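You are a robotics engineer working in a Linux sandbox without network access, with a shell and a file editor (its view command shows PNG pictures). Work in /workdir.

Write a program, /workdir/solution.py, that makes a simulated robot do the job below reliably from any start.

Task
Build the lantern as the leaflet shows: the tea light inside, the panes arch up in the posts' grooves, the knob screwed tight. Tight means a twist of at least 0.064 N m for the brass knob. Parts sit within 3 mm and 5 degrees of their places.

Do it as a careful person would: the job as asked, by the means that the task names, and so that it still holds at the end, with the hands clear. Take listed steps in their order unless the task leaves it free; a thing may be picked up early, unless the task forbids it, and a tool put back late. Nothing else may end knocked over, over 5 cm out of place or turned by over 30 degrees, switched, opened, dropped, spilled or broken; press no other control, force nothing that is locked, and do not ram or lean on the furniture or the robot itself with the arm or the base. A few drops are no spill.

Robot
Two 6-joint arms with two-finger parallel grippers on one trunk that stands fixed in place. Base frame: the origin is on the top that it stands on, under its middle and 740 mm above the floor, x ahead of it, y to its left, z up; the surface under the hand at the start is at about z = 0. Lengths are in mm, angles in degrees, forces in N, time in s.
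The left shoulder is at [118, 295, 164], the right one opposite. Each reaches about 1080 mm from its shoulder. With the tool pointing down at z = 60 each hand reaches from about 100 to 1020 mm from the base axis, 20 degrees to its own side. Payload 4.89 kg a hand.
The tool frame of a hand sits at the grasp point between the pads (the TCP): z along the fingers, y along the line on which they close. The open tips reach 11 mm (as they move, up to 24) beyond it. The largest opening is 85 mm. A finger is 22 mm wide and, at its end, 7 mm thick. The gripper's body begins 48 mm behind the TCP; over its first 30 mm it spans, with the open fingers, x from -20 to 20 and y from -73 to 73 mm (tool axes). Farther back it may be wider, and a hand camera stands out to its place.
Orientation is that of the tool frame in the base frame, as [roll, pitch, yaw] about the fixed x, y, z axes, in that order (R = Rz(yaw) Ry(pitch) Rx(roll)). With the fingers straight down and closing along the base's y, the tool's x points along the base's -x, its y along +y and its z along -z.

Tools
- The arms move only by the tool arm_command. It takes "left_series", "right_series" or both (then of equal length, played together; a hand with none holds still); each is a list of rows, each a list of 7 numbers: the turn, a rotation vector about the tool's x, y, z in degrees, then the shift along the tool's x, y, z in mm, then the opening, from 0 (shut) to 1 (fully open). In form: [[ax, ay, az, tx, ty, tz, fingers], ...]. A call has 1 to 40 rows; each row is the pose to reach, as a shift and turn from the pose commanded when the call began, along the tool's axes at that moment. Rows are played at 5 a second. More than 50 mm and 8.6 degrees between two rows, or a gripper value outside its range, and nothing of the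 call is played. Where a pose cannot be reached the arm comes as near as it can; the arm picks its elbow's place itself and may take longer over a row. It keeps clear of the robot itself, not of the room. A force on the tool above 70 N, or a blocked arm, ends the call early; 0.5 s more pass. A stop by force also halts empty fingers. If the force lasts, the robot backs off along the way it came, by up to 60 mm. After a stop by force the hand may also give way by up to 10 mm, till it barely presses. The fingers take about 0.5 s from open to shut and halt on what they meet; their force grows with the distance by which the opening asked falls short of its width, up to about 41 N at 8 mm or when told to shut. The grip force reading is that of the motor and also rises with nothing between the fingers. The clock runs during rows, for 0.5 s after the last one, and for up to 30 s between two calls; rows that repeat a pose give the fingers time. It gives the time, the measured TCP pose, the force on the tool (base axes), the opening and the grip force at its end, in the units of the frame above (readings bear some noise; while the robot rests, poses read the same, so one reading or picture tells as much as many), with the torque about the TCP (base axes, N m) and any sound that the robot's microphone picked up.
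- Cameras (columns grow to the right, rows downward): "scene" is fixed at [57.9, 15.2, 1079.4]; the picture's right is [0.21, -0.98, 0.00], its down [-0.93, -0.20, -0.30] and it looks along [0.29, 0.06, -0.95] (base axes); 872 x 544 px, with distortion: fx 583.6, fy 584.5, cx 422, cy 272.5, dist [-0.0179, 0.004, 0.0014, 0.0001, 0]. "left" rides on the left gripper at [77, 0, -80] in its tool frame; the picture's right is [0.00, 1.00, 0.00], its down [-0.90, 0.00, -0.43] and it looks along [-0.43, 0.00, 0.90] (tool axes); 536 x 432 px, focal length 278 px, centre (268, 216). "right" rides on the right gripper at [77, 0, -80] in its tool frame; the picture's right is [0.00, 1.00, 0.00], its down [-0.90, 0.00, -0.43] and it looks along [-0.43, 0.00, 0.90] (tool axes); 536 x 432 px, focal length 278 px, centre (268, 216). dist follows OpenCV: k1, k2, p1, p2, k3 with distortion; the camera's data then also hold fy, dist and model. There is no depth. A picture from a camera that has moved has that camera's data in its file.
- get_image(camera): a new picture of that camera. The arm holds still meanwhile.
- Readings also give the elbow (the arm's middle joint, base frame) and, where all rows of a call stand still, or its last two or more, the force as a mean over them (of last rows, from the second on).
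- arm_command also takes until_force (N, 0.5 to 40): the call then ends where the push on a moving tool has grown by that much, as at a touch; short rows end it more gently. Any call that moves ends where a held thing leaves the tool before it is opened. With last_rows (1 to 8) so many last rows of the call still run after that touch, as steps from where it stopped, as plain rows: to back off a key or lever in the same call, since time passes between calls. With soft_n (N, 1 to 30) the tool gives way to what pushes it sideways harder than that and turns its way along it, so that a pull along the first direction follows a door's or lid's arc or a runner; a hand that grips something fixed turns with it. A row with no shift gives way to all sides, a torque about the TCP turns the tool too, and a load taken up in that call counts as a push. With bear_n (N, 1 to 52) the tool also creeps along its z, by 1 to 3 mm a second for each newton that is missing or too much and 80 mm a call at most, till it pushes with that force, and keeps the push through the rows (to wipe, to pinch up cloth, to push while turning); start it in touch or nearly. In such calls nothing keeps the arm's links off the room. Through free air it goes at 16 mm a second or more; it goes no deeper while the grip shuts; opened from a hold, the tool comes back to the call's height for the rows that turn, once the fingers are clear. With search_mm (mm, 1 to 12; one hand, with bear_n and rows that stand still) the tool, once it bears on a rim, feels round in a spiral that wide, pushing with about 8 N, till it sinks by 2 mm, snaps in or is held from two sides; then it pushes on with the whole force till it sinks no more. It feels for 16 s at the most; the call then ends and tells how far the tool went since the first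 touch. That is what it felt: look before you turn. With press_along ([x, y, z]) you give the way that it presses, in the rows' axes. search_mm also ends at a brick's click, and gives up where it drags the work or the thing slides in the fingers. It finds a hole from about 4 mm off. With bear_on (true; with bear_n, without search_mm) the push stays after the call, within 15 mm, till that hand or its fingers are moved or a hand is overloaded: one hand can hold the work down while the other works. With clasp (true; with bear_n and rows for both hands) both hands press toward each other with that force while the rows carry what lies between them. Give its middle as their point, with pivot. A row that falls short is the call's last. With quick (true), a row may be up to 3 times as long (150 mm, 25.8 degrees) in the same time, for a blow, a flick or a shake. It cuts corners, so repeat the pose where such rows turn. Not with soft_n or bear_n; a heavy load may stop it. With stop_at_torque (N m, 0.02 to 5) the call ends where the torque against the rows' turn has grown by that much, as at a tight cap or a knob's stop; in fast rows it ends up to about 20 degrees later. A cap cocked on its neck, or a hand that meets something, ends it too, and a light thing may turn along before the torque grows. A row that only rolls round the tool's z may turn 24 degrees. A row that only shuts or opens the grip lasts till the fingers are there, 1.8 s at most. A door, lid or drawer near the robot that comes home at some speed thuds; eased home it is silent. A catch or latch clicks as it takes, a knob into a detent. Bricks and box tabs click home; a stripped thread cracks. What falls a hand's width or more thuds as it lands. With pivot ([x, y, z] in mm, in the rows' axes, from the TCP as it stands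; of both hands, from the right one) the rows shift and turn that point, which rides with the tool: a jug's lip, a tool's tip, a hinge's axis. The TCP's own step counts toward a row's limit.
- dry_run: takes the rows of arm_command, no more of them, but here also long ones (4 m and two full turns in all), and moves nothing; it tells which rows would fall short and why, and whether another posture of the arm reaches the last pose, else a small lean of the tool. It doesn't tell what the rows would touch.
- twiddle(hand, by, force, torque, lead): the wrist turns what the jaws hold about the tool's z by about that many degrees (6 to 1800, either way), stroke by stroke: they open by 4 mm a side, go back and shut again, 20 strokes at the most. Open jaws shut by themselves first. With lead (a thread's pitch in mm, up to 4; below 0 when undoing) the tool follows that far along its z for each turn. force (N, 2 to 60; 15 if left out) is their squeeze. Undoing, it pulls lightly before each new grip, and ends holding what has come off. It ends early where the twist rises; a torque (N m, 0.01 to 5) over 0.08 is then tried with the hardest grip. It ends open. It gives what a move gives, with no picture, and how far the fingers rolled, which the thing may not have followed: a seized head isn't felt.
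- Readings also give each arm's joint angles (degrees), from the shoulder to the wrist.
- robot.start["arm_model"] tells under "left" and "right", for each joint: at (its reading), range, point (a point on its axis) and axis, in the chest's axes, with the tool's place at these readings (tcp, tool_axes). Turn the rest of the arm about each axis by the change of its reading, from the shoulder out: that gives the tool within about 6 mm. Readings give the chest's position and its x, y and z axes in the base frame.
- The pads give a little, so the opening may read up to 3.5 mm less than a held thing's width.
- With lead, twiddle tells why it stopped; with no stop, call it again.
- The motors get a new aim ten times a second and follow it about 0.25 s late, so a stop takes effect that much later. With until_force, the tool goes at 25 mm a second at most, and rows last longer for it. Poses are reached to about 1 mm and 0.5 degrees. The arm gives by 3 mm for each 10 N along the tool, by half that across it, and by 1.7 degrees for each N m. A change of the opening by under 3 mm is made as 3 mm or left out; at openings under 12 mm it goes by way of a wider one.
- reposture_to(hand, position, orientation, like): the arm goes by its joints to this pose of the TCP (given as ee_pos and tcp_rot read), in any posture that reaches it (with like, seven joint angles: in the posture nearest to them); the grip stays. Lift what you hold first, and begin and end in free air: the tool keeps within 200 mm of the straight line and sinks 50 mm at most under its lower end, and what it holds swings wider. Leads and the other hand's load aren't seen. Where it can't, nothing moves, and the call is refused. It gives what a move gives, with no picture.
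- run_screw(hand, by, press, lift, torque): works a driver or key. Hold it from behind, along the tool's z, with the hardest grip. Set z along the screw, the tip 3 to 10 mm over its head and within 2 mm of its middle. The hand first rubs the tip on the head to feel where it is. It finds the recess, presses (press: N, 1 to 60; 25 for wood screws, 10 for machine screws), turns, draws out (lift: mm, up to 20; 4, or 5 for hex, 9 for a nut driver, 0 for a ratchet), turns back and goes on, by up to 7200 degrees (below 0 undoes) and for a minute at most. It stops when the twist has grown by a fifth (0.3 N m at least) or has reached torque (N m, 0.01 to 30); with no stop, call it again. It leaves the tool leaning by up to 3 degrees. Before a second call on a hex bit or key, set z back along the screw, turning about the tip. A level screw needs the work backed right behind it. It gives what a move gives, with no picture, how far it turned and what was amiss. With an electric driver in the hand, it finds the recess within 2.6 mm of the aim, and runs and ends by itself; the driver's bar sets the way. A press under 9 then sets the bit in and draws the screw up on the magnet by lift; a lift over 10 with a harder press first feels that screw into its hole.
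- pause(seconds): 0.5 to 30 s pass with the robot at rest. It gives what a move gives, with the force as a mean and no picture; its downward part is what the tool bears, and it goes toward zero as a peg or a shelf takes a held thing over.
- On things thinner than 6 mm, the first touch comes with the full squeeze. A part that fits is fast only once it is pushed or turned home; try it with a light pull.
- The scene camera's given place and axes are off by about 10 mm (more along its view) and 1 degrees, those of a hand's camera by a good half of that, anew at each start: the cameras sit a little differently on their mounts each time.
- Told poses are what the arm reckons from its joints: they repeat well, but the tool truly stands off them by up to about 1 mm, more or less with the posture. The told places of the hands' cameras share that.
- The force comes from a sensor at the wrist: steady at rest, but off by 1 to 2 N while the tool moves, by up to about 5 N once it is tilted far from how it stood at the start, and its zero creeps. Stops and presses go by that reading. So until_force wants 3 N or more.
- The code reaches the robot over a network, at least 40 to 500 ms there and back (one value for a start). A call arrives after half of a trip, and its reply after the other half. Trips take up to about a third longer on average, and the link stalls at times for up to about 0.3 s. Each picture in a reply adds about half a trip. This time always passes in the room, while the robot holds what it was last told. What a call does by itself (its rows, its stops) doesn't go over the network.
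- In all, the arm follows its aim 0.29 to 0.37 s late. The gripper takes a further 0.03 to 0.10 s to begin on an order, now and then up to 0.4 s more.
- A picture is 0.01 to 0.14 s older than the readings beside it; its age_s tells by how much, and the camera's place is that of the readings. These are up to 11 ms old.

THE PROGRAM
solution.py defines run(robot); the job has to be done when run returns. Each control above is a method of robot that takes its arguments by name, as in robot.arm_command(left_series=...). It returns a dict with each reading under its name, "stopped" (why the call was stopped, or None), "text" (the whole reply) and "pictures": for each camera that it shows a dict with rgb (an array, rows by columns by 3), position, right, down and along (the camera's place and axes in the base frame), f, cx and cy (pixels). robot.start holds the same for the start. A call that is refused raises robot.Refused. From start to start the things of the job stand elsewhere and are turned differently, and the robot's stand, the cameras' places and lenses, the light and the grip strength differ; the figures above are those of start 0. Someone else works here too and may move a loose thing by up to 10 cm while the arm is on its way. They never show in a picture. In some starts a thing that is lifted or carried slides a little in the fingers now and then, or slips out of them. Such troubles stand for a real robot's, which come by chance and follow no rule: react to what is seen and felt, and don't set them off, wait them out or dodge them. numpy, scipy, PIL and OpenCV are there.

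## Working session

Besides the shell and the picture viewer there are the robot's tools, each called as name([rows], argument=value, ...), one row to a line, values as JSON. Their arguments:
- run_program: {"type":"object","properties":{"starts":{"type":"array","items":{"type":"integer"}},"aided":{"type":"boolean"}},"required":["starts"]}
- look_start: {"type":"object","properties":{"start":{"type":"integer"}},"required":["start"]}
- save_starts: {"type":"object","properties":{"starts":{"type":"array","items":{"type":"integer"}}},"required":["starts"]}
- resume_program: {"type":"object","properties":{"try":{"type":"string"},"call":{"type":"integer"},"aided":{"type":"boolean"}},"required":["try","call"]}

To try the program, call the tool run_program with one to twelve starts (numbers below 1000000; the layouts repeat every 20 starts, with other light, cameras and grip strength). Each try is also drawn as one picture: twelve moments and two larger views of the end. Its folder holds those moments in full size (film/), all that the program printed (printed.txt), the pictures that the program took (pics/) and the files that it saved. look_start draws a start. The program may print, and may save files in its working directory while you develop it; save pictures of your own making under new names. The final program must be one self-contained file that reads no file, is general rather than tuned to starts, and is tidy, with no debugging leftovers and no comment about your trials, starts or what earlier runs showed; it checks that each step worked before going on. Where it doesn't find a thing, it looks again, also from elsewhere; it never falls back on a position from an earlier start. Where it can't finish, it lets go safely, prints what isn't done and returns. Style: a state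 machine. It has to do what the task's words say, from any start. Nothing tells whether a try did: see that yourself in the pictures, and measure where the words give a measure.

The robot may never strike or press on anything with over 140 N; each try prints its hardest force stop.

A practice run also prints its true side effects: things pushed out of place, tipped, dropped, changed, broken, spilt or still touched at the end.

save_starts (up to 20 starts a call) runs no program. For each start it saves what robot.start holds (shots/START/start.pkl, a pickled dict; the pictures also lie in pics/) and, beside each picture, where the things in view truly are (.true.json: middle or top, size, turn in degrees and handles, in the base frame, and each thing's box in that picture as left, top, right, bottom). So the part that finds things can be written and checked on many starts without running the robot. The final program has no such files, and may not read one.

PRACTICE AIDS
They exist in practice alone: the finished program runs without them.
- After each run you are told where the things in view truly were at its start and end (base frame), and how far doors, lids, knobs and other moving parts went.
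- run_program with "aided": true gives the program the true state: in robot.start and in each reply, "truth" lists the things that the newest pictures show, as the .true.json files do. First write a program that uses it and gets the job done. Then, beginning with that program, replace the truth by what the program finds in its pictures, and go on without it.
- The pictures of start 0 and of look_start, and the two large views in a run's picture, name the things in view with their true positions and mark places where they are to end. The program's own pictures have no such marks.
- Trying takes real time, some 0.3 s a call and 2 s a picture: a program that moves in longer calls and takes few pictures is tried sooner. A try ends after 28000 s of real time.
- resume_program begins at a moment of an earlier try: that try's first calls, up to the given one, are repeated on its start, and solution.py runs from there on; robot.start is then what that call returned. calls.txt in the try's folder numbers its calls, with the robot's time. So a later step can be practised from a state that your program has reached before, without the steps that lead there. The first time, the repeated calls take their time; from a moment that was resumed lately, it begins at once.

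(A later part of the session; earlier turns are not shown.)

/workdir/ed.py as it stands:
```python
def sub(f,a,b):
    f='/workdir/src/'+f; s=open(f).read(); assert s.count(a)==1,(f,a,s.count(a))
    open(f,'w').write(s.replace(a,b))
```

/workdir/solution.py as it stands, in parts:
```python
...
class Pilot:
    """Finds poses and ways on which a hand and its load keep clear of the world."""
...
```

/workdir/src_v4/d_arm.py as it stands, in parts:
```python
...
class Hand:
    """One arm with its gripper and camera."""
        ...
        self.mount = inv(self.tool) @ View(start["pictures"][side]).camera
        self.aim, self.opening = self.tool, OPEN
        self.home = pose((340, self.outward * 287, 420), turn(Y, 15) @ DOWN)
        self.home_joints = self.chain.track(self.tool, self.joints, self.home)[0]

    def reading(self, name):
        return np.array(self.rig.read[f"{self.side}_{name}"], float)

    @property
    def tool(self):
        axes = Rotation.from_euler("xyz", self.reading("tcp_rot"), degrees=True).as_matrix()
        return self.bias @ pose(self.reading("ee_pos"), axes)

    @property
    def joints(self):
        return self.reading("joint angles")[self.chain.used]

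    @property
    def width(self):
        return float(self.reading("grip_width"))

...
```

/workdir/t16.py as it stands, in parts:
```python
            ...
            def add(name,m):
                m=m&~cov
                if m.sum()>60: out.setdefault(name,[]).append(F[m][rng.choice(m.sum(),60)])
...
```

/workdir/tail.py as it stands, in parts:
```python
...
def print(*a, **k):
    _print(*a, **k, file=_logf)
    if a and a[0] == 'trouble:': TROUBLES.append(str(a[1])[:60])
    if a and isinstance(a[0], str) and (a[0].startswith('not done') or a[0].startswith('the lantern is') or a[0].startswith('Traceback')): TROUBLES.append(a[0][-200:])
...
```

```bash
cd /workdir; cat src/f_zgrip.py; sed -n 1,330p src/g_build.py
```

```text
# ------------------------------------------------------------------ ways of holding a part and of seating it


class Grip:
    """A way of holding a part: a pinch, and the tool's pose in the part's frame."""

    def __init__(self, pinch, T, kind):
        self.pinch, self.pose, self.kind = pinch, T, kind
        self.slant = 180 - lean(T)

    def drawn_back(self):
        """This grip, then shallower ones, which keep the tips off the ground when the hand leans."""
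        most = 0 if self.pinch.flush else min(abs(wrap(self.slant, 180)) / 4, self.pinch.depth + 3)
        return [Grip(self.pinch, self.pose @ shift(0, 0, -back), self.kind) for back in np.arange(0, most + 1, 2.5)]


def clearance(solids, points):
    return min(solid.distance(points).min() for solid in solids)


@functools.cache
def grips(part):
    """All grips that a part leaves room for."""
    found = []
    skin = np.vstack([surface_points(solid, 4.0) for solid in part.shape.solids])
    for number, pinch in enumerate(part.pinches):
        flips = (0, 180) if pinch.frame[:2, 3].any() else (0,)
        for flip, tilt in itertools.product(flips, sorted({wrap(sign * t) for t in pinch.tilts for sign in (1, -1)})):
            T = pinch.frame @ spin(Z, flip) @ spin(Y, tilt) @ pose(axes=DOWN) @ shift(0, 0, pinch.depth - tip_reach(pinch.width))
            if all(clearance(finger_solids(width) + HAND_SOLIDS, apply(inv(T), skin)) > -0.5 for width in (pinch.width + 1, pinch.opening)):
                found += [Grip(pinch, spin(Z, yaw) @ T, (number, flip, tilt))
                          for yaw in np.arange(0, 360, 360 / part.turns if part.turns else 15)]
    return found


def from_above(part, T):
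    """The grips that come from above to a part at T; on one that may roll they close level."""
    rolls = part.rolls and lean(T) > 55
    S = spin(Z, rolls * np.degrees(np.arctan2(T[2, 1], T[2, 0])))
    turned = [(T @ S @ grip.pose, grip) for grip in grips(part)]
    return [Grip(grip.pinch, S @ grip.pose, grip.kind) for tool, grip in turned
            if lean(tool) > 115 and abs(tool[2, 1]) < (0.14 if rolls else 0.9)]


def partners(part, hold, pinch):
    """Grips for seating with which one hand can take a part out of the other, which has it by that hold and pinch."""
    def apart(grip):
        T = hold @ grip.pose
        return min(clearance(finger_solids(theirs) + HAND_SOLIDS, apply(T @ shift(0, 0, back), hand_points(round(ours))))
                   for theirs, ours, back in ((pinch.width, grip.pinch.opening, 0), (pinch.width, grip.pinch.opening, -30),
                                              (pinch.opening, grip.pinch.width, 0)))
    return (grip for grip in grips(part) if grip.pinch is part.pinches[0] and grip.slant < 1 and apart(grip) > 8)


def attitudes_to_rest(part, hold, manner):
    """Attitudes in which a part, held so, can be let go to end "standing", "lying" or "as held", the gentlest first."""
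    as_held = DOWN @ hold[:3, :3]
    if manner == "as held":
        return [as_held]
    if manner == "standing":
        leans = (0, 16, 32) if part.rolls else () if part is PANE else (0,)
        return [turn(np.cross(Z, hold[2, :3] + 1e-6 * X), a) for a in leans]
    if part in (FRAME, ROOF):
        return []
    axis = as_held[:, 2]
    level = swing(axis, X if abs(axis[2]) > 0.99 else axis * (1, 1, 0)) @ as_held
    if part is PANE:
        level = swing(level[:, 1], Z * np.sign(level[2, 1] + 1e-9)) @ level
    across = np.cross(level[:, 2], Z)
    return [turn(across, a) @ level for a in (0, 15, -15, 30, -30)[:3 if part.rolls else 5]]


def straight_way(seat, entry):
    """A part's poses on the way into its seat, closely spaced where it may touch."""
    heights = np.r_[entry + np.arange(2, -3, -1.0), np.arange(entry - 3, 3, -4.0), np.arange(2, -8, -1.0)]
    return [raised(seat, height) for height in heights]


def corner_first_way(seat, entry, side):
    """A pane's poses into its grooves: one corner enters and eases its post aside,
    the other follows, and a slight sway lets both edges drop into the grooves."""
    def at(x, y, depth, tilt):
        return seat @ shift(side * x, y, entry - depth) @ spin(Y, side * tilt) @ shift(-side * 36, 0, 0)
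    marks = np.array([(34.3, 0, -3, 4), (34.3, 0, 2.7, 4), (37, 0, 3, 4), (37, 0, 3.5, 0), (36, 0, 8, 0),
                      (36, 1.2, 9, 0), (36, -1.2, 11, 0), (36, 0, 12, 0)])
    steps = [np.linspace(a, b, n + 1)[:-1] for a, b, n in zip(marks, marks[1:], (6, 2, 5, 2, 3, 6, 3))]
    return [at(*mark) for mark in np.vstack(steps)] + straight_way(seat, entry - 10)[5:]


def probe_offsets(part):
    """Rounds of small level shifts, in the tool's axes, with which a part is offered to its seat."""
    if part is PANE:
        return [[(0, 0), (0, r), (0, -r)] for r in (0.5, 0.9, 0.5, 1.3)]
    return [[(0, 0), *(turn(Z, a + k * 360 / n)[:2, 0] * r for k in range(n))]
            for r, n, a in ((0.6, 4, 0), (0.8, 4, 45), (1.3, 8, 0))]


def misfit(part, seat, T):
    """How far a part seen at T is from its seat, in mm and in degrees, up to turns in which it is alike.

    A small shift into the solid, down or along a pane's grooves, is the eye's error and does not count."""
    off = inv(seat) @ T
    yaw = abs(wrap(heading(off), 360 / part.turns)) if part.turns else 0
    shifted, along = apply(off, part.middle) - part.middle, 5 * (part is PANE)
    return np.linalg.norm(shifted - shifted.clip((-along, 0, -4), (along, 0, 0))), max(lean(off), yaw)

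# ------------------------------------------------------------------ the job

SURE = 0.6
TWIST, PITCH = 0.12, 1.0
ATTEMPTS = 24
AWAY = shift(0, 0, -55)
REGIONS = [(-120, 230), (60, 230), (0, 0), (-160, 0), (-120, -230), (60, -230), (-40, 450), (-40, -450)]


class Builder:
    """The state machine: each state is a method that returns the next one."""

    def __init__(self, robot):
        self.rig = Rig(robot)
        self.mishaps = (Trouble, robot.Refused)
        self.steps = leaflet_steps()
        self.world = self.pilot = None
        self.step = self.thing = self.hand = self.grip = None
        self.taken = None                 # the held part's pose in the tool's frame, as taken or as it has slid
        self.hold = None                  # the same as last seen; None while no part is held
        self.watched = False              # whether the other hand's camera is set on the seat
        self.views = []                   # the pictures in which the part was found
        self.missed = []                  # tool poses at which a grasp has failed
        self.dead_ends = []               # places at which a fallen part was looked for in vain
        self.attempts = 0                 # at this step
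        self.refusals = 0                 # how often the part, held as it is, has not gone in

    def run(self):
        state = self.survey
        while state:
            try:
                state = state()
            except self.mishaps as trouble:
                print("trouble:", trouble)
                state = self.recover
            self.attempts += state in (self.find, self.examine, self.hand_over, self.recover)
            if self.attempts > ATTEMPTS and state not in (self.finish, None):
                state = self.give_up

    # ---- getting to know the place

    def survey(self):
        for hand in self.rig.hands:
            hand.move(raised(hand.aim, max(0, 380 - hand.aim[2, 3])), hand.home)
        views = [hand.look() for hand in self.rig.hands] + [self.rig.scene()]
        foot, match = find_foot(views)
        if match < 0.45:
            raise Trouble("the lantern's foot is not in sight")
        self.world = World(foot, find_leaflet(views[:2], foot))
        self.pilot = Pilot(self.world)
        for hand in self.rig.hands:
            self.take_over(hand)
            self.calibrate(hand)
        return self.take_stock

    def take_stock(self):
        """Find all loose parts, so that the hands and their loads can keep clear of them."""
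        for view in self.overviews():
            for thing in self.world.missing():
                thing.pose = self.spot(thing, view)
                with contextlib.suppress(Trouble):
                    self.locate(thing)
            if not self.world.missing():
                break
        return self.choose

    def take_over(self, hand, busy=0.0):
        """Make a hand the working one, about at this y, and take the other out of its way."""
        self.hand, self.watched = hand, False
        self.pilot.park(self.rig.other(hand), busy)

    def calibrate(self, hand):
        """Find how the hand's camera sits, from pictures of the foot, and the foot with it."""
        world = self.world
        top = world.foot[:3, 3]
        poses = [pose(top + place, turn(Z, yaw) @ DOWN) for place, yaw in
                 (((-20, 0, 270), 0), ((0, 0, 130), -100), ((0, 70, 170), 0), ((0, -70, 170), 0), ((0, 0, 130), 100))]
        for axes, distance in ((turn(Y, 25) @ DOWN, 250), (turn(X, -25 * hand.outward) @ DOWN, 270)):
            poses.append(pose(top - axes @ apply(hand.mount, distance * Z), axes))
        views, wobbles = [], []
        for T in poses:
            if self.pilot.go(hand, T):
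                view = hand.look()
                seen = Loose(world.foot, (4, 4, 4, 0.5, 0.5, 1), shape=FOOT)
                scan([view], seen, grid((26, 2), (26, 2), (20, 4), (0, 0), (0, 0), (2, 2)))
                wobbles.append(Loose(np.eye(4), (0.3, 0.3, 0.3, 0.05, 0.05, 0.05)))
                wobbles[-1].x = untwist(inv(view.camera) @ world.foot @ inv(seen.pose) @ view.camera)
                views.append(view)
        foot = Loose(world.foot, (8, 8, 1, 0, 0, 2), shape=FOOT)
        mount = Loose(np.eye(4), (6, 6, 9, 0.6, 0.6, 0.5))
        fit(views, [foot], reaches=(5, 8, 5, 3, 2, 2), cameras=[[mount, wobble] for wobble in wobbles])
        if len(views) < 4 or foot.support < 0.5:
            raise Trouble(f"the {hand.side} camera does not show the foot well")
        hand.mount = hand.mount @ mount.pose
        if hand is self.rig.hands[0]:
            world.move_foot(upright((*foot.pose[:2, 3], FOOT_TOP), heading(foot.pose)))
        correction = world.foot @ inv(foot.pose)
        hand.bias, hand.aim = correction @ hand.bias, correction @ hand.aim

    # ---- finding the next part

    def choose(self):
        self.attempts, self.missed, self.dead_ends = 0, [], []
        self.step = next((step for step in self.steps if step.thing is None), None)
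        if self.step is None:
            return self.finish
        built = [step.thing for step in self.steps]
        self.thing = next(t for t in self.world.things if t.part is self.step.part and t not in built)
        return self.find

    def spot(self, thing, view):
        """The likeliest pose of a loose thing in a view, or None."""
        known, foot, part = self.world.known(thing), self.world.foot, thing.part
        last = [] if thing.pose is None else [apply(thing.pose, part.middle)]
        found = [recognise([view], part, place, known, foot) for place in sightings(view, part, known, known, foot)[:3] + last]
        T, sure = max(found, key=lambda f: f[1], default=(None, 0.0))
        return T if sure > SURE else None

    def look_near(self, points, without, **options):
        """A picture of points by the nearer hand, or else by the other."""
        y = points[:, 1].mean()
        for hand in sorted(self.rig.hands, key=lambda hand: -hand.outward * y):
            self.take_over(hand, y)
            hand.opening = OPEN
            if self.pilot.face(hand, points, without, **options):
                return hand.look()
        raise Trouble(f"no hand can look at {np.round(points.mean(0))}")

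    def locate(self, thing):
        """Look at a loose thing from two sides; its pose is None unless both views bear it out."""
        part, world = thing.part, self.world
        if thing.pose is not None:
            self.views = [self.look_near(apply(thing.pose, part.points[::12]), [thing])]
            thing.pose = self.spot(thing, self.views[0])
        if thing.pose is not None and self.pilot.face(self.hand, apply(thing.pose, part.points[::12]), [thing],
                                                      not_along((thing.pose - self.views[0].camera)[:3, 3])):
            self.views.append(self.hand.look())
            T, sure = recognise(self.views, part, apply(thing.pose, part.middle), world.known(thing), world.foot, 6)
            thing.pose = T if sure > SURE else None

    def find(self):
        thing = self.thing
        if not self.step.ready:
            return self.choose
        if thing.stand is not None:
            return self.find_in_rack
        if not thing.fallen:
            self.locate(thing)
        return self.search if thing.pose is None or thing.fallen else self.approach

    def find_in_rack(self):
        thing, part = self.thing, self.thing.part
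        points = apply(thing.stand, part.points[::12])
        options = {"dislike": not_along(thing.stand[:3, 0])} if part is PANE else {}
        self.views = [self.look_near(points[points[:, 2] > 40], [thing], **options)]
        body = in_rack(self.views, part, thing.stand, self.world.known(thing))
        if body.support < 0.55:
            thing.stand, thing.fallen = None, True
            return self.search
        T = grooves_forward(self.views, body.pose) if part is POST else body.pose
        thing.pose, thing.fallen = upright(T[:3, 3], heading(T)), False
        return self.approach

    def overviews(self):
        """Pictures of where the part was last, of the whole work top, and of each region of it."""
        world, thing = self.world, self.thing
        if thing and thing.pose is not None:
            with contextlib.suppress(Trouble):
                yield self.look_near(apply(thing.pose, thing.part.middle) + square(80, 25), [thing], distance=280)
        for hand in self.rig.hands:
            hand.opening = OPEN
            self.take_over(hand)
            if self.pilot.go(hand, hand.home):
                yield hand.look()
        for place in REGIONS:
            with contextlib.suppress(Trouble):
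                yield self.look_near(apply(world.foot, square(120, 0, place)), world.things, distance=280)

    def search(self):
        world, thing = self.world, self.thing
        thing.fallen |= self.attempts > 3
        for view in self.overviews():
            if not thing.fallen:
                T = self.spot(thing, view)
                if T is not None:
                    thing.pose = T
                    return self.find
                continue
            for place in sightings(view, thing.part, world.known(thing), world.alike(thing), world.foot):
                if all(np.linalg.norm(place - other) > 25 for other in self.dead_ends):
                    self.views, self.dead_ends = [view], self.dead_ends + [place]
                    thing.pose = pose(place - thing.part.middle)
                    return self.examine
        thing.fallen, self.dead_ends = True, []
        raise Trouble(f"the {thing.part.name} is not in sight")

    def examine(self):
        """Make out how a fallen part lies, from several sides."""
        world, thing, part = self.world, self.thing, self.thing.part
        known, masks, seat = world.known(thing), world.alike(thing), world.foot @ self.step.seat
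        points, guesses = apply(thing.pose, part.middle) + square(30, 10), [seat]
        for distance in (250, 210, 190):
            sights = [points.mean(0) - view.camera[:3, 3] for view in self.views]
            self.views.append(self.look_near(points, [thing], dislike=unlike(sights), distance=distance))
            thing.pose, sure = unravel(self.views, part, points.mean(0), known, masks, world.foot, guesses)
            points, guesses = apply(thing.pose, part.points[::12]), [thing.pose]
            if sure < SURE - 0.15:
                break
        if sure < SURE:
            return self.search
        self.dead_ends = []
        if part is POST:
            thing.pose = grooves_forward(self.views, thing.pose if lean(thing.pose) < 90 else thing.pose @ part.flip)
        distance, angle = misfit(part, seat, thing.pose)
        if part is KNOB and angle < 8 and distance < 8.5:
            return self.resume_screwing
        if part is not KNOB and angle < 3 and distance < 2.5 and (part is not POST or gap(seat, thing.pose)[1] < 45):
            return self.accept
        return self.approach

    # ---- taking hold

    def seats(self, hand, hold, pinch):
        """Turns about its seat with which the part, held so, can be seated, the best first."""
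        part, options = self.step.part, []
        if 180 - lean(hold) > (3 if part is KNOB else 35):
            return []
        for yaw in [0] if part is POST else np.arange(0, 360, 360 / part.turns if part.turns else 30):
            T = self.world.foot @ self.step.seat @ spin(Z, yaw) @ inv(hold)
            room = self.pilot.room_at(hand, T, pinch.width + 12, self.thing)
            if room > 1.5:
                options.append((abs(hand.posture(T)[-1]) / 10 - min(room, 10), yaw))
        return [yaw for _, yaw in sorted(options)]

    def rests(self, hand, hold, pinch, manner):
        """Poses in which the part, held so, can be put down in that manner, with room to take it from straight above."""
        part, foot = self.thing.part, self.world.foot
        handy = apply(foot, (-90, 130 * hand.outward, 0))
        spots = sorted(self.world.free_spots(self.thing, (part.radius if manner == "standing" else part.size / 2) + 26),
                       key=lambda place: np.linalg.norm(place - handy))

        def can_take(T):
            plumb = [grip for grip in from_above(part, T) if lean(T @ grip.pose) > 178]
            return any(self.room_for(hand, T, grip) for grip in plumb[::len(plumb) // 12 + 1])

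        for axes in attitudes_to_rest(part, hold, manner):
            hand_low = apply(pose(axes=axes) @ inv(hold), hand_points(round(pinch.width)))[:, 2].min()
            if hand_low < (part.points @ axes[2]).min() + 1.5:
                continue
            for place, yaw in itertools.product(spots[:24:3], range(0, 360, 45)):
                T = resting(part, (turn(Z, yaw) @ axes)[None], place, foot)
                tool = T @ inv(hold)
                if (self.pilot.room_at(hand, tool, pinch.opening, self.thing) > 1.5
                        and all(self.pilot.room_at(hand, raised(tool @ AWAY, z), OPEN, self.thing) > 10 for z in (10, 50, 90))
                        and (manner == "as held" or can_take(settled(part, T, foot)))):
                    yield T

    def room_for(self, hand, T, grip):
        """The room that a hand has for a grip on the part at T; 0 if it is too little."""
        pinch = grip.pinch
        tool = T @ grip.pose @ shift(0, 0, -5 * pinch.flush)
        room = self.pilot.room_at(hand, tool, pinch.opening, self.thing)
        if room < 2 or self.world.room(apply(tool, hand_points(round(pinch.width))), self.thing) < 0.8:
            return 0.0
        return room if self.pilot.room_at(hand, tool @ shift(0, 0, -25), pinch.opening, self.thing) > 2 else 0.0

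    def detour(self, hand, grip):
        """What it costs to get the part, held so, into a grip for seating; None where there is no way."""
        part, hold = self.thing.part, inv(grip.pose)

        def can_rest(manner):
            return next(self.rests(hand, hold, grip.pinch, manner), None) is not None

        if part is not POST and grip.slant < 60 and can_rest("standing"):
            return 30 + grip.slant / 2
        if any(any(partners(part, hold @ end, grip.pinch)) for end in self.ends()):
            return 90 + 60 * grip.pinch.flush
        if part.rolls and can_rest("standing"):
            return 100
        return 250 if can_rest("lying") else None

    def ends(self):
        """A post may go in either end up."""
        return [np.eye(4)] + [POST.flip] * (self.thing.part is POST)

    def usable_grips(self, hand):
        """The best few (cost, hand, grip) with which a hand can take the part and get on with it."""
        thing, options = self.thing, []
        for grip in from_above(thing.part, thing.pose):
            T = thing.pose @ grip.pose
            failures = sum(gap(T, other)[0] < 12 and gap(T, other)[1] < 20 for other in self.missed)
            options.append((180 - lean(T) + 0.03 * gap(T, hand.aim)[1] + 40 * failures + 15 * (hand is not self.hand), grip))
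        usable, detours = [], {}
        for cost, grip in sorted(options, key=lambda option: option[0]):
            if len(usable) > 5 and cost > min(c for c, _, _ in usable):
                break
            rooms = ((self.room_for(hand, thing.pose, g), k, g) for k, g in enumerate(grip.drawn_back()))
            room, backs, grip = next((found for found in rooms if found[0]), (0, 0, None))
            if not room:
                continue
            cost += 3 * max(0, 8 - room) + 5 * backs
            if self.seats(hand, inv(grip.pose), grip.pinch):
                usable.append((cost + grip.slant / 2, hand, grip))
                continue
            if (grip.kind, backs) not in detours:
                detours[grip.kind, backs] = self.detour(hand, grip)
            if detours[grip.kind, backs]:
                usable.append((cost + detours[grip.kind, backs], hand, grip))
        return sorted(usable, key=lambda option: option[0])[:8]

    def stand_off(self, grip):
        """How far back along its axis a hand waits before it takes a grip."""
        behind = apply(inv(grip.pose), self.thing.part.shape.corners)[:, 2].min()
        return shift(0, 0, -np.clip(tip_reach(grip.pinch.opening) + 18 - behind, 30, 70))

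    def approach(self):
        thing = self.thing
        options = self.usable_grips(self.hand)
        if not options or options[0][0] > 15:
            options += self.usable_grips(self.rig.other(self.hand))
        for _, hand, grip in sorted(options, key=lambda option: option[0]):
            T = thing.pose @ grip.pose
            self.take_over(hand, T[1, 3])
            hand.opening = grip.pinch.opening
            if self.pilot.go(hand, T @ self.stand_off(grip), [T]):
                self.grip = grip
                return self.grasp
            self.missed.append(T)
        if thing.stand is None:
```

```bash
cd /workdir; sed -n 331,720p src/g_build.py
```

```text
            return self.drag
        raise Trouble(f"no way to take hold of the {thing.part.name}")

    def drags(self):
        """Ways (hand, tool pose, shift) to set the shut fingers on the part and draw it into the open, the best first."""
        thing, pilot = self.thing, self.pilot
        points, middle = apply(thing.pose, thing.part.points), apply(thing.pose, thing.part.middle)
        touches = points[np.argsort(0.3 * np.hypot(*(points - middle)[:, :2].T) - points[:, 2])][:100:20]
        hands = sorted(self.rig.hands, key=lambda hand: -hand.outward * middle[1])
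        leans = [(0, X)] + [(tilt, axis) for tilt in (20, 35) for axis in circle(1, 0, 8)]
        for move, touch, (tilt, axis), yaw, hand in itertools.product(
                self.world.ways_out(thing)[:3], touches, leans, range(0, 360, 45), hands):
            T = pose(touch, turn(axis, tilt) @ turn(Z, yaw) @ DOWN) @ shift(0, 0, -tip_reach(0))
            if pilot.room_at(hand, raised(T, 25), 0) > 4 and all(
                    pilot.room_at(hand, pose(t * move) @ raised(T, tilt / 5 + 2), 0, thing) > 2 for t in (0, 0.5, 1)):
                yield hand, T, pose(move)

    def drag(self):
        """Move a part that offers no grip where it lies."""
        thing = self.thing
        for hand, T, move in itertools.islice(self.drags(), 0, 24, 3):
            self.take_over(hand, T[1, 3])
            hand.set_fingers(0)
            if self.pilot.go(hand, raised(T, 25), [T, move @ T]):
                thing.fallen = True
                if hand.move(raised(T, -5), step=2, until_force=4):
                    hand.move(raised(hand.aim, -1), move @ raised(hand.aim, -1), step=5)
                    thing.pose = move @ thing.pose
                hand.move(raised(hand.aim, 25), step=5)
                return self.find
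        raise Trouble(f"no way to take hold of the {thing.part.name} or to move it")

    def look_again(self):
        """Make sure from close by that the part is still there, and find it more exactly."""
        world, thing, part = self.world, self.thing, self.thing.part
        known = world.known(thing)
        self.views.append(self.hand.look())
        if thing.stand is not None:
            body = in_rack(self.views, part, thing.pose, known)
            T, sure = upright(body.pose[:3, 3], heading(body.pose)), body.support + 0.1
        elif thing.fallen:
            T = refit(self.views, part, thing.pose, known, (2, 2, 2, 2, 2, 2), (3, 2)).pose
            body = refit(self.views[-1:], part, T, known, (0.4, 0.4, 0.4, 0.2, 0.2, 0.2), (3, 2))
            T, sure = body.pose, judge(self.views[-1:], part, body, known, world.alike(thing)) + 0.1
        else:
            T, sure = refine(self.views, part, thing.pose, known, world.foot)
        if sure < SURE:
            raise Trouble(f"the {part.name} is not where it was")
        thing.pose = T if part.turns else pose(T[:3, 3], swing(thing.pose[:3, 2], T[:3, 2]) @ thing.pose[:3, :3])

    def close_on(self, hand, T, pinch):
        """Go in to the tool pose T and shut the fingers on the part."""
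        name = self.thing.part.name
        goal = T @ shift(0, 0, -4 * pinch.flush)
        if hand.move(goal @ shift(0, 0, 5 - gap(hand.aim, goal)[0]), goal, step=4, until_force=6):
            raise Trouble(f"the fingers met something on the way to the {name}")
        if pinch.flush:
            hand.move(T @ shift(0, 0, 6), step=0.6, until_force=3)
            hand.move(hand.aim @ shift(0, 0, tip_reach(pinch.opening) - tip_reach(pinch.width) + 0.5))
        for opening in (pinch.width - 10, 0)[not pinch.flush:]:
            hand.set_fingers(opening)
            if not hand.holds(pinch.width):
                raise Trouble(f"the fingers missed the {name}")

    def grasp(self):
        thing, hand = self.thing, self.hand
        self.look_again()
        T = thing.pose @ self.grip.pose
        self.missed.append(T)
        self.close_on(hand, T, self.grip.pinch)
        self.missed.pop()
        self.hold = self.taken = inv(self.grip.pose)
        self.refusals = 0
        self.lift(25)
        return self.carry

    def lift(self, least):
        """Raise the held part out of what it stands in, and ease it away from what it lay against."""
        hand, world = self.hand, self.world
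        self.thing.pose, points = None, apply(hand.tool @ self.hold, self.thing.part.points)
        depth = next((z for z in range(0, 120, 5) if gaps(points + z * Z, world.known(), world.foot).min() > -2.5), 0)
        rise = max(least, depth + 10) * Z
        points = np.vstack([points, apply(hand.tool, hand_points(round(hand.width)))]) + rise
        aside = max([0 * Z, *circle(12, 0, 8)], key=lambda move: world.room(points + move, enough=6))
        hand.move(pose(rise) @ hand.aim, pose(rise + aside) @ hand.aim, step=5)

    def is_holding(self):
        return self.hold is not None and self.hand.holds(self.grip.pinch.width)

    def check_hold(self, views):
        """See how the part sits in the fingers; it may have slid and turned between the pads."""
        part, tool, known = self.thing.part, views[0].tool, self.world.known()
        if not self.is_holding():
            raise Trouble(f"the {part.name} has left the fingers")
        depth, gain = (1.0, 0.08) if len(views) > 1 else (0.25, 0.15)
        turning = 0 if part is KNOB else 12
        bodies = [Loose(tool @ self.taken, sigma, tool @ shift(0, 0, 12), part.shape)
                  for sigma in ((1, 0.3, depth, 0.1, 0.7, 0.1), (8, 0.3, 8, 0.1, 0.7 + 0.6 * turning, 0.1))]
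        scan(views, bodies[1], grid((8, 1), (0, 0), (12, 1), (0, 0), (turning, 1), (0, 0)), known)
        for body in bodies:
            fit(views, [body], known, reaches=(3, 2, 2))
        still, slid = bodies
        self.hold = inv(tool) @ still.pose
        if slid.support > max(still.support + gain, 0.65):
            self.hold = self.taken = inv(tool) @ slid.pose

    def relabel(self, S):
        """Count the held part as turned by S, in which it is alike."""
        self.hold, self.taken = self.hold @ S, self.taken @ S

    # ---- carrying

    def carry(self):
        hand, part = self.hand, self.thing.part
        for yaw in self.seats(hand, self.hold, self.grip.pinch):
            seat = self.world.foot @ self.step.seat @ spin(Z, yaw)
            over = raised(seat, part.entry + 25) @ inv(self.hold)
            if self.pilot.go(hand, over, [seat @ inv(self.hold)], apply(self.hold, part.points)):
                self.relabel(spin(Z, -yaw))
                return self.insert
        if self.grip.slant > 60 or part in (POST, PANE):
            for end in self.ends():
                if any(partners(part, self.hold @ end, self.grip.pinch)):
                    self.relabel(end)
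                    return self.hand_over
        return self.put_down

    def put_down(self):
        hand, thing, part, pinch = self.hand, self.thing, self.thing.part, self.grip.pinch
        for T in (T for manner in ("standing", "lying", "as held")
                  for T in itertools.islice(self.rests(hand, self.hold, pinch, manner), 16)):
            tool = T @ inv(self.hold)
            if self.pilot.go(hand, raised(tool, 25), [tool, tool @ AWAY], apply(self.hold, part.points)):
                break
        else:
            raise Trouble(f"no place to put the {part.name} down")
        self.check_hold([hand.look()])
        if not hand.move(raised(T, 6) @ inv(self.hold), step=3, until_force=4):
            hand.move(raised(T, -8) @ inv(self.hold), step=1, until_force=3)
        thing.stand, thing.fallen = None, part is POST or lean(T) > 10
        self.let_go(pinch.opening)
        return self.find

    def let_go(self, opening):
        hand = self.hand
        self.thing.pose, self.hold = hand.tool @ self.hold, None
        hand.set_fingers(opening)
        hand.move(hand.aim @ AWAY, step=10)

    def meetings(self):
        """Poses of the held part in free air in which the other hand can take it by any of several grips, the best first."""
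        giver, taker, part = self.hand, self.rig.other(self.hand), self.thing.part
        takes, options = list(itertools.islice(partners(part, self.hold, self.grip.pinch), 0, None, 1 if part.turns else 3)), []
        for x, tilt, yaw, roll in itertools.product((380, 320), (45, 65, 90), (0, 30, -30), range(0, 360, 30)):
            axes = turn(Z, yaw) @ turn(X, -giver.outward * tilt) @ DOWN @ turn(Z, roll)
            T = pose((x, 0, 310) - axes @ apply(self.hold, part.middle), axes)
            reach = (T @ self.hold @ takes[0].pose)[:3, 2]
            if reach[1] * giver.outward > 0.3 and reach[2] < 0.5:
                options.append((max(tilt, np.degrees(np.arccos(-reach[2]))) + 0.3 * abs(yaw) + 0.02 * gap(T, giver.aim)[1], T))
        for _, T in sorted(options, key=lambda option: option[0]):
            if self.pilot.room_at(giver, T, self.grip.pinch.opening) > 20:
                possible = [grip for grip in takes if self.pilot.room_at(taker, T @ self.hold @ grip.pose, OPEN) > 20]
                if possible:
                    yield T @ self.hold, possible

    def hand_over(self):
        """Pass the part to the other hand, which takes it the right way for seating."""
        giver, taker, thing, part = self.hand, self.rig.other(self.hand), self.thing, self.thing.part
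        for T, takes in itertools.islice(self.meetings(), 0, 12, 2):
            thing.pose = None
            self.take_over(giver)
            if not self.pilot.go(giver, T @ inv(self.hold), [T @ inv(self.hold) @ AWAY], apply(self.hold, part.points)):
                continue
            thing.pose, taker.opening = T, takes[0].pinch.opening
            grip = next((g for g in takes if self.pilot.go(taker, T @ g.pose @ self.stand_off(g), [T @ g.pose])), None)
            thing.pose = None
            if grip:
                break
        else:
            return self.put_down
        views = [giver.look(), taker.look()]
        self.check_hold(views)
        T = giver.tool @ self.hold
        self.close_on(taker, T @ grip.pose, grip.pinch)
        spare, self.hand, self.grip = self.grip.pinch.opening, taker, grip
        self.hold = self.taken = inv(grip.pose)
        if part is POST:
            self.relabel(inv(T) @ grooves_forward(views[1:], T))
        giver.set_fingers(spare)
        giver.move(giver.aim @ AWAY, step=10)
        thing.pose = T
        self.take_over(taker)
        thing.pose = None
        return self.carry

    # ---- seating

    def watch(self):
        """Set the other hand's camera on the held part and its seat, from the side."""
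        hand, other, part = self.hand, self.rig.other(self.hand), self.thing.part
        tool, foot = hand.tool, self.world.foot
        points = apply(tool @ self.hold, part.points[::12])
        own_sight = unit(points.mean(0) - apply(tool, hand.mount[:3, 3]))
        gripper = [(finger_solids(hand.width) + HAND_SOLIDS, tool)]

        def dislike(sight, T):
            slant = 200 * (1 - abs(sight @ tool[:3, 1])) if part is PANE else 120 * (sight @ own_sight) ** 2
            return (slant + 100 * hidden(gripper, apply(T, other.mount[:3, 3]), points, 0).mean()
                    + 200 * max(0, sight[1] * other.outward + 0.3) + 5 * max(0, 190 - np.linalg.norm((T - foot)[:2, 3])))

        other.opening = OPEN
        self.watched = self.pilot.face(other, points - 15 * Z, self.world.things, dislike, distance=300)

    def look_at_seat(self):
        return [self.hand.look()] + ([self.rig.other(self.hand).look()] if self.watched else [])

    def seat_in(self, views):
        """Where the step's seat is, by pictures of the foot and of the parts that carry it; later views are trued to the first."""
        world, step = self.world, self.step
        load = [] if self.hold is None else [(self.thing.part.shape.solids, views[0].tool @ self.hold)]
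        things = [carrier.thing for carrier in step.carriers]
        covered = step.part in (ROOF, KNOB)
        if covered:
            base = Loose(things[0].pose, (1, 1, 0.7, 0.2, 0.2, 1), shape=things[0].part.shape)
        else:
            base = Loose(world.foot, (1, 1, 0.7, 0.1, 0.1, 0.2), shape=FOOT)
        wobbles = [Loose(np.eye(4), (1, 1, 1, 0.15, 0.15, 0.15)) for _ in views[1:]]
        fit(views, [base], (world.known(*things) if covered else world.known()[1:]) + load,
            (3, 2, 2) if things else (4, 3, 2, 2), [[]] + [[wobble] for wobble in wobbles])
        for view, wobble in zip(views[1:], wobbles):
            view.camera = view.camera @ wobble.pose
        foot = base.pose @ inv(base.guess) @ world.foot
        if covered:
            self.check_carriers([base], 0.5)
        if covered or not things:
            return foot @ step.seat
        bodies = [Loose(foot @ carrier.seat, (0.7, 0.7, 0.4, 0.4, 0.4, 0.8), shape=carrier.part.shape)
                  for carrier in step.carriers]
        fit(views, bodies, world.known(*things) + load, reaches=(4, 3, 2, 2))
        if step.part is PANE:
            self.check_carriers(bodies, 0.38)
        top = square(16, things[0].part.hull[0].high[2])
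        planned, seen = (np.vstack([apply(T, top) for T in poses])
                         for poses in zip(*[(body.guess, body.pose) for body in bodies]))
        return level_match(planned, seen) @ foot @ step.seat

    def check_carriers(self, bodies, least):
        """Undo an earlier step, once, if its part no longer shows where it is to carry the held one."""
        for carrier, body in zip(self.step.carriers, bodies):
            if self.hold is not None and body.seen > 60 and body.support < least and not carrier.redone:
                carrier.thing, carrier.redone = None, True
                raise Trouble(f"the {carrier.part.name} has left its place")

    def align(self):
        """Look at the held part and at its seat, which is returned."""
        views = self.look_at_seat()
        seat = self.seat_in(views)
        self.check_hold(views)
        return seat

    def insert(self):
        hand, part = self.hand, self.thing.part
        self.watch()
        hand.move(raised(self.align(), part.entry + 7) @ inv(self.hold), step=8)
        for k, offsets in enumerate(probe_offsets(part)):
            seat = self.align()
            for offset in offsets:
                aim = pose((seat @ inv(self.hold))[:3, :3] @ (*offset, 0)) @ seat
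                way = corner_first_way(aim, part.entry, (-1) ** k) if part is PANE else straight_way(aim, part.entry)
                hand.move(raised(way[0], 2) @ inv(self.hold), step=4)
                hand.play([T @ inv(self.hold) for T in way], until_force=4)
                above = (hand.tool @ self.hold - seat)[2, 3]
                print("insert", part.name, np.array(offset), "above", round(above, 2), hand.force)
                if above < (8 if part is KNOB else min(4.5, part.entry - 3.5)):
                    return self.screw if part is KNOB else self.release
                hand.move(raised(hand.aim, part.entry + 7 - above), step=5)
        self.refusals += 1
        raise Trouble(f"the {part.name} does not go in")

    def release(self):
        self.let_go(self.grip.pinch.width + 12)
        return self.verify

    def over_knob(self, place, yaw):
        """The tool's pose for turning the knob, with the tips just above the roof."""
        height = (self.world.foot @ self.step.seat)[2, 3] + 3.7 + tip_reach(KNOB.pinches[0].width)
        return pose((*place[:2], height), turn(Z, yaw) @ DOWN)

    def resume_screwing(self):
        """Set the fingers round a knob that is on its thread already."""
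        hand, pinch = self.hand, KNOB.pinches[0]
        hand.opening = pinch.opening
        for yaw in (0, 90, -90):
            T = self.over_knob(self.thing.pose[:3, 3], yaw)
            if self.pilot.go(hand, raised(T, 45), [T]):
                self.close_on(hand, T, pinch)
                self.hold = inv(T) @ self.thing.pose
                return self.screw
        raise Trouble("no way to take hold of the knob")

    def screw(self):
        """Run the knob down in short spells, each from a fresh grip, till it holds the twist."""
        hand, thing = self.hand, self.thing
        thing.pose, thing.fallen, self.hold = hand.tool @ self.hold, True, None
        spot = self.over_knob(thing.pose[:3, 3], heading(hand.tool @ pose(axes=DOWN)))
        self.take_over(hand)
        for _ in range(10):
            stopped = self.rig.call("twiddle", hand=hand.side, by=450, torque=TWIST / 2, lead=PITCH)["stopped"] or ""
            if "shut on nothing" in stopped:
                break
            hand.aim = hand.tool
            hand.set_fingers(KNOB.pinches[0].width + 10, rows=2)
            hand.move(spot, step=5)
            if stopped and self.tighten():
                hand.move(hand.aim @ AWAY, step=10)
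                return self.verify
        raise Trouble("the knob does not get tight")

    def tighten(self):
        """Give the knob a slow last turn, and tell whether the twist has risen to what is asked."""
        hand, pinch = self.hand, KNOB.pinches[0]
        hand.set_fingers(0)
        rows = hand.rows([hand.aim @ spin(Z, a) for a in range(1, 41)])
        stopped = self.rig.call("arm_command", **rows, stop_at_torque=TWIST)["stopped"] or ""
        tight = "torque grew" in stopped and hand.holds(pinch.width)
        hand.aim = hand.tool
        hand.set_fingers(pinch.width + 10)
        return tight

    def verify(self):
        thing, part = self.thing, self.thing.part
        thing.pose, thing.stand, thing.fallen = self.world.foot @ self.step.seat, None, True
        views = self.look_at_seat()
        seat = self.seat_in(views)
        body = Loose(seat, (0.2 if part is PANE else 1.5, 1.5, 2, 1, 1, 1.5), shape=part.shape)
        fit(views, [body], self.world.known(thing), reaches=(4, 3, 2, 2))
        thing.pose = grooves_forward(views[:1], body.pose) if part is POST else body.pose
        distance, angle = misfit(part, seat, body.pose)
        print("seated", part.name, body.x, round(body.support, 2), body.seen, round(distance, 1), round(angle, 1))
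        if body.support < 0.6 or distance > 3 or angle > 4 or gap(seat, thing.pose)[1] > 45:
            raise Trouble(f"the {part.name} is not seen in its place")
        return self.accept

    def accept(self):
        self.thing.pose, self.step.thing = self.world.foot @ self.step.seat, self.thing
        return self.choose

    # ---- trouble, and the end

    def recover(self):
        hand, thing = self.hand, self.thing
        if thing is None:
            return self.survey
        hand.aim = hand.tool
        if self.is_holding():
            other = self.rig.other(hand)
            other.aim = other.tool
            if gap(other.tool, hand.tool)[0] < 150:
                other.set_fingers(OPEN)
                other.move(other.aim @ AWAY, step=10)
            self.lift(min(25, 300 - hand.aim[2, 3]))
            self.take_over(hand)
            return self.carry if self.step.ready and self.refusals < 3 else self.put_down
        if self.hold is not None:
            middle = apply(hand.tool @ self.hold, thing.part.middle)
            thing.pose, thing.fallen, self.hold = pose((*middle[:2], BOARD_TOP)), True, None
        for hand in self.rig.hands:
            hand.aim = hand.tool
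            hand.set_fingers(max(hand.width, 20 if self.grip is None else self.grip.pinch.opening))
            if self.world.room(apply(hand.tool, hand_points(round(hand.opening)))) < 20:
                hand.move(hand.aim @ shift(0, 0, -40), step=10)
        return self.find

    def give_up(self):
        with contextlib.suppress(*self.mishaps):
            if self.is_holding():
                self.put_down()
        return self.finish

    def finish(self):
        for hand in self.rig.hands if self.pilot else ():
            with contextlib.suppress(*self.mishaps):
                self.pilot.park(hand)
        left = [step.part.name for step in self.steps if step.thing is None]
        print("not done: " + ", ".join(left) if left else "the lantern is built")


def run(robot):
    Builder(robot).run()
```

```bash
cd /workdir; rm -rf src_v5; cp -r src src_v5; python3 - <<'E'
from ed import sub
sub('src/g_build.py','''                print("insert", part.name, np.array(offset), "above", round(above, 2), hand.force)
''','')
sub('src/g_build.py','''        print("seated", part.name, body.x, round(body.support, 2), body.seen, round(distance, 1), round(angle, 1))
''','')
E
./mk.sh; grep -n "print(\|open(\|pickle\|import " solution.py; wc solution.py; python3 -m pyflakes solution.py 2>&1 | head; grep -n "\.force" solution.py; cat tail.py; cat summ.sh
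```

```text
1:import contextlib
2:import functools
3:import itertools
5:import cv2
6:import numpy as np
7:from scipy import ndimage
8:from scipy.spatial import ConvexHull, cKDTree
9:from scipy.spatial.transform import Rotation
1470:                print("trouble:", trouble)
2038:                print("insert", part.name, np.array(offset), "above", round(above, 2), hand.force)
2104:        print("seated", part.name, body.x, round(body.support, 2), body.seen, round(distance, 1), round(angle, 1))
2150:        print("not done: " + ", ".join(left) if left else "the lantern is built")
  2154  13320 106893 solution.py
python3.13: No module named pyflakes
2038:                print("insert", part.name, np.array(offset), "above", round(above, 2), hand.force)


# ---- development hooks
import pickle, time, os, sys, traceback
np.set_printoptions(precision=2, suppress=True, linewidth=170)
RESUME = None
T0 = time.time()
DROP = None
STOCK_ONLY = False
ATTEMPTS = 10
_print, _logf = print, open('log.txt', 'w', buffering=1)
TROUBLES = []
def print(*a, **k):
    _print(*a, **k, file=_logf)
    if a and a[0] == 'trouble:': TROUBLES.append(str(a[1])[:60])
    if a and isinstance(a[0], str) and (a[0].startswith('not done') or a[0].startswith('the lantern is') or a[0].startswith('Traceback')): TROUBLES.append(a[0][-200:])
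LOG = dict(calls=0, shots=[], fits=0)
_call, _fit = Rig.call, fit


def call(self, name, **a):
    LOG['calls'] += 1
    if self.read['time'] > 3600 or LOG['calls'] > 3000 or time.process_time() > 900 or time.time() - T0 > 3600: raise RuntimeError('dev limit')
    r = _call(self, name, **a)
    if r.get('stopped') and 'as much as was asked' not in r['stopped']:
        b = LOG.get('b'); print('   STOP', name, r['stopped'][:200], b.hand.tool[:3, 3] if b and b.hand else '', [l for l in r['text'].split('\n') if 'sound' in l])
    if 'stop_at_torque' in a: print('   torque', r['stopped'], r['left_moment'], r['right_moment'], [l for l in r['text'].split('\n') if 'sound' in l])
    if name == 'twiddle': print('   twiddle', [l for l in r['text'].split('\n') if 'rolled' in l or 'strokes' in l or 'sound' in l])
    if name == 'dry_run' and 'short' in r['text']: print('   dry:', r['text'][:150])
    return r
Rig.call = call


def draw(view, bodies, others):
    k = 2
    im = cv2.resize((255 * (view.rgb[:, :, ::-1] / 255.) ** 0.75).astype(np.uint8), None, fx=k, fy=k, interpolation=cv2.INTER_CUBIC)
    for b in bodies:
        rest = list(others) + [(o.shape.solids, o.pose) for o in bodies if o is not b]
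        p, uv, n = visible_edges(view, view.camera, b, rest)
        if not len(p): continue
        off, st = edge_offsets(view, uv, n, 2)
        for q, o, s in zip(uv, off, st):
            cv2.circle(im, tuple(np.round(((q + .5) * k - .5) * 16).astype(int)), 14, (0, 255, 0) if (s > 1.5 and abs(o) < 0.8) else (0, 0, 255), -1, cv2.LINE_AA, 4)
    return im


def fit(views, bodies, others=(), reaches=(8, 5, 3, 2), cameras=None):
    _fit(views, bodies, others, reaches, cameras)
    who = sys._getframe(1).f_code.co_name
    if who not in ('refit', 'unravel'):
        for b in bodies: print('     fit', who, 'pic', getattr(views[-1], 'n', '?'), b.x, 'sup %.2f/%d' % (b.support, b.seen), 'sd', b.spread)
        if who == 'calibrate': print('     mount', cameras[0][0].x, cameras[0][0].spread)
        elif who in ('check_hold', 'seat_in', 'release', 'verify'):
            LOG['fits'] += 1
            for v in views: cv2.imwrite('f%03d_%s_%s.jpg' % (getattr(v, 'n', 0), who, LOG['fits']), draw(v, bodies, others))


_locate = Builder.locate
def locate(self, thing):
    before = thing.pose
    _locate(self, thing)
    if before is not None: print('   locate', thing.part.name, before[:3, 3], '->', None if thing.pose is None else thing.pose[:3, 3])
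Builder.locate = locate
_look = Hand.look
def look(self):
    v = _look(self)
    b = LOG.get('b')
    if b and b.hold is not None and self is b.hand and self.rig.read.get('truth'):
        T = self.tool @ b.hold; c = apply(T, b.thing.part.shape.corners[:, 2].max() / 2 * Z)
        for t in sorted([t for t in self.rig.read['truth'] if b.thing.part.name in t['name']], key=lambda t: np.linalg.norm(t['centre'] - c))[:1]:
            print('     true-held', self.tool[:3, :3].T @ (t['centre'] - c), 'tilt', t['tilt'], 'vs %.1f' % lean(T), 'w', self.width)
    v.n = len(LOG['shots']); v.truth = self.rig.read.get('truth'); v.side = self.side; v.call = LOG['calls']
    LOG['shots'].append(dict(rgb=v.rgb, camera=v.camera, tool=v.tool, focal=v.focal, centre=v.centre, side=v.side, truth=v.truth,
                             widths=[h.width for h in self.rig.hands], tools=[h.tool for h in self.rig.hands]))
    return v
Hand.look = look

STATES = 'survey take_stock choose find find_in_rack search examine approach grasp carry put_down insert screw resume_screwing release verify finish recover give_up hand_over drag'.split()
def traced(name):
    inner = getattr(Builder, name)
    def state(self):
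        t = time.process_time()
        print('[%s] call %d t=%.0f %s %s' % (name, LOG['calls'], self.rig.read['time'], self.thing.part.name if self.thing else '', self.hand.side if self.hand else ''))
        save(self, name)
        if name == 'choose' and self.step is None:
            print('STOCK', [(t.part.name[:6], None if t.pose is None else apply(t.pose, t.part.middle).round().tolist()) for t in self.world.things[:5]])
            if STOCK_ONLY: print('the lantern is only surveyed'); return None
        if name == 'choose' and DROP and DROP[2] and LOG.get('drops') == set(): print('the lantern is cut short'); return None
        try:
            return inner(self)
        finally:
            if time.process_time() - t > 3: print('   cpu %.1f' % (time.process_time() - t))
            if self.thing and self.thing.pose is not None and name in ('find', 'find_in_rack', 'search', 'examine', 'release', 'put_down'):
                T = self.thing.pose; c = apply(T, self.thing.part.shape.corners[:, 2].max() / 2 * Z)
                tr = [t for t in self.rig.read.get('truth') or [] if self.thing.part.name in t['name']]
                print('   at', c, 'lean %.1f yaw %.1f' % (lean(T), heading(T)), [(t['centre'], t['tilt'], t['yaw']) for t in sorted(tr, key=lambda t: np.linalg.norm(t['centre'] - c))[:1]])
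    setattr(Builder, name, state)
for n in STATES:
    if hasattr(Builder, n): traced(n)

_go = Pilot.go
def go(self, hand, goal, onward=(), load=()):
    b = LOG.get('b')
    if DROP and len(load) and sys._getframe(1).f_code.co_name == 'carry':
        k = b.steps.index(b.step)
        if 'rng' not in LOG:
            LOG['rng'] = rng = np.random.default_rng(abs(int(b.rig.hands[0].mount[0, 3] * 1e4)) + DROP[1])
            LOG['drops'] = {int(rng.choice(group)) for group in DROP[0]}
            print('DROPS', LOG['drops'])
        if k in LOG['drops']:
            goals = self.way(hand, goal, onward, load)
            if goals is None: return False
            LOG['drops'].discard(k)
            poses = hand.route(goals)
            n = 1 + int(LOG['rng'].random() ** 1.3 * len(poses))
            hand.play(poses[:n])
            print('DROP', b.thing.part.name, n, 'of', len(poses), 'at', apply(hand.tool @ b.hold, b.thing.part.middle))
            hand.set_fingers(b.grip.pinch.width + 8)
            raise Trouble('forced drop')
    return _go(self, hand, goal, onward, load)
Pilot.go = go

PARTS = dict((p.name, p) for p in (HOLDER, LIGHT, POST, PANE, FRAME, ROOF, KNOB))
SAVED = {}
class Keep(pickle.Pickler):
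    def persistent_id(self, o):
        if isinstance(o, Part): return ('part', o.name)
        if o is LOG.get('robot') or o is LOG['robot'].Refused: return ('robot', o is LOG['robot'])
        if isinstance(o, View): return ('view', getattr(o, 'n', -1))
        if isinstance(o, type) and o.__name__ in globals() and globals()[o.__name__] is o and o.__module__ == Builder.__module__: return ('class', o.__name__)
def save(b, name):
    import io
    f = io.BytesIO(); read = b.rig.read; b.rig.read = {k: v for k, v in read.items() if k != 'pictures'}
    try: Keep(f).dump(b.__dict__)
    finally: b.rig.read = read
    SAVED[LOG['calls']] = (name, f.getvalue(), len(LOG['shots']))
def view_of(s, n):
    v = View(dict(rgb=s['rgb'], right=s['camera'][:3, 0], down=s['camera'][:3, 1], along=s['camera'][:3, 2], position=s['camera'][:3, 3], f=s['focal'][0], fy=s['focal'][1], cx=s['centre'][0] + .5, cy=s['centre'][1] + .5),
             [(finger_solids(w) + ([] if np.allclose(T, s['tool']) else HAND_SOLIDS), T) for w, T in zip(s['widths'], s['tools'])])
    v.tool, v.n, v.truth, v.side = s['tool'], n, s['truth'], s['side']
    return v
def restore(path, call, robot):
    import io
    d = pickle.load(open(path, 'rb')); name, blob, n = d['saved'][call]
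    class Get(pickle.Unpickler):
        def persistent_load(self, p):
            return {'part': lambda: PARTS[p[1]], 'robot': lambda: robot if p[1] else getattr(robot, 'Refused', Exception), 'class': lambda: globals()[p[1]],
                    'view': lambda: view_of(d['shots'][p[1]], p[1]) if p[1] >= 0 else None}[p[0]]()
    b = Builder.__new__(Builder); b.__dict__.update(Get(io.BytesIO(blob)).load())
    LOG['calls'], LOG['shots'] = call, d['shots'][:n]
    SAVED.update({k: v for k, v in d['saved'].items() if k <= call})
    return b, name


def run(robot):
    LOG['robot'] = robot
    try:
        if RESUME:
            b, name = restore(RESUME[0], RESUME[1], robot)
            b.rig.read.update(robot.start)
            for old, new in zip(b.steps, leaflet_steps()): old.seat = new.seat
            b.survey, real = getattr(b, name), b.survey
            first = b.survey
            def once():
                del b.__dict__['survey']
                return first()
            b.survey = once
        else:
            b = Builder(robot)
        LOG['b'] = b
        b.run()
    except Exception:
        print(traceback.format_exc())
    finally:
        pickle.dump(dict(saved=SAVED, shots=LOG['shots']), open('state.pkl', 'wb'))
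        print('calls', LOG['calls'], 'pictures', len(LOG['shots']), 'cpu %.0f real %.0f' % (time.process_time(), time.time() - T0))
        _print(len(TROUBLES) - 1, 'troubles;', TROUBLES[-1:])
#!/bin/bash
for r in "$@"; do f=$r/log.txt; [ -f $f ] || f=$r/printed.txt
echo -n "$(basename $r): "; awk '/^insert /{n++; p=$2} /^\[release\]|^\[screw\]|^trouble/{ if(n>1||(n&&$1=="trouble:")) printf "%s:%d%s ", substr(p,1,2), n, ($1=="trouble:"?"!":""); n=0} /^\[put_down\]|^\[hand_over\]/{printf "%s(%s) ", substr($1,2,4), $5}' $f; echo; grep -E "^trouble|Traceback|Error" $f | cut -c1-130 | uniq -c | head -8; doneTraceback (most recent call last):
  File "<stdin>", line 2, in <module>
  File "/workdir/ed.py", line 2, in sub
    f='/workdir/src/'+f; s=open(f).read(); assert s.count(a)==1,(f,a,s.count(a))
                           ~~~~^^^
FileNotFoundError: [Errno 2] No such file or directory: '/workdir/src/src/g_build.py'
```

```bash
cd /workdir; python3 - <<'E'
from ed import sub
sub('g_build.py','''                print("insert", part.name, np.array(offset), "above", round(above, 2), hand.force)
''','')
sub('g_build.py','''        print("seated", part.name, body.x, round(body.support, 2), body.seen, round(distance, 1), round(angle, 1))
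''','')
sub('d_arm.py','''    @property
    def force(self):
        return self.reading("wrist_force")

''','')
s=open('tail.py').read()
s=s.replace('''_go = Pilot.go
''','''_play = Hand.play
def play(self, poses, **options):
    r = _play(self, poses, **options)
    fr = sys._getframe(1)
    if fr.f_code.co_name == 'insert':
        L = fr.f_locals
        print('insert', L['part'].name, np.array(L['offset']), 'above', round((self.tool @ L['self'].hold - L['seat'])[2, 3], 2), self.reading('wrist_force'))
    return r
Hand.play = play
_misfit = misfit
def misfit(part, seat, T):
    r = _misfit(part, seat, T)
    fr = sys._getframe(1)
    if fr.f_code.co_name == 'verify':
        body = fr.f_locals['body']
        print('seated', part.name, body.x, round(body.support, 2), body.seen, round(r[0], 1), round(r[1], 1))
    return r
_go = Pilot.go
''')
open('tail.py','w').write(s)
E
./mk.sh; grep -n "print(\|open(\|pickle" solution.py; wc solution.py
python3 - <<'E'
import ast,re
src=open('/workdir/solution.py').read()
t=ast.parse(src)
names=set()
for n in ast.walk(t):
    if isinstance(n,(ast.FunctionDef,ast.ClassDef)): names.add(n.name)
    if isinstance(n,ast.Assign):
        for x in n.targets:
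            for y in ast.walk(x):
                if isinstance(y,ast.Name): names.add(y.id)
                if isinstance(y,ast.Attribute): names.add(y.attr)
for n in sorted(names):
    c=len(re.findall(r'\b'+re.escape(n)+r'\b',src))
    if c<2: print('unused',n)
print(max(len(l) for l in src.split('\n')))
E
```

```text
1466:                print("trouble:", trouble)
2144:        print("not done: " + ", ".join(left) if left else "the lantern is built")
  2148  13298 106600 solution.py
140
```

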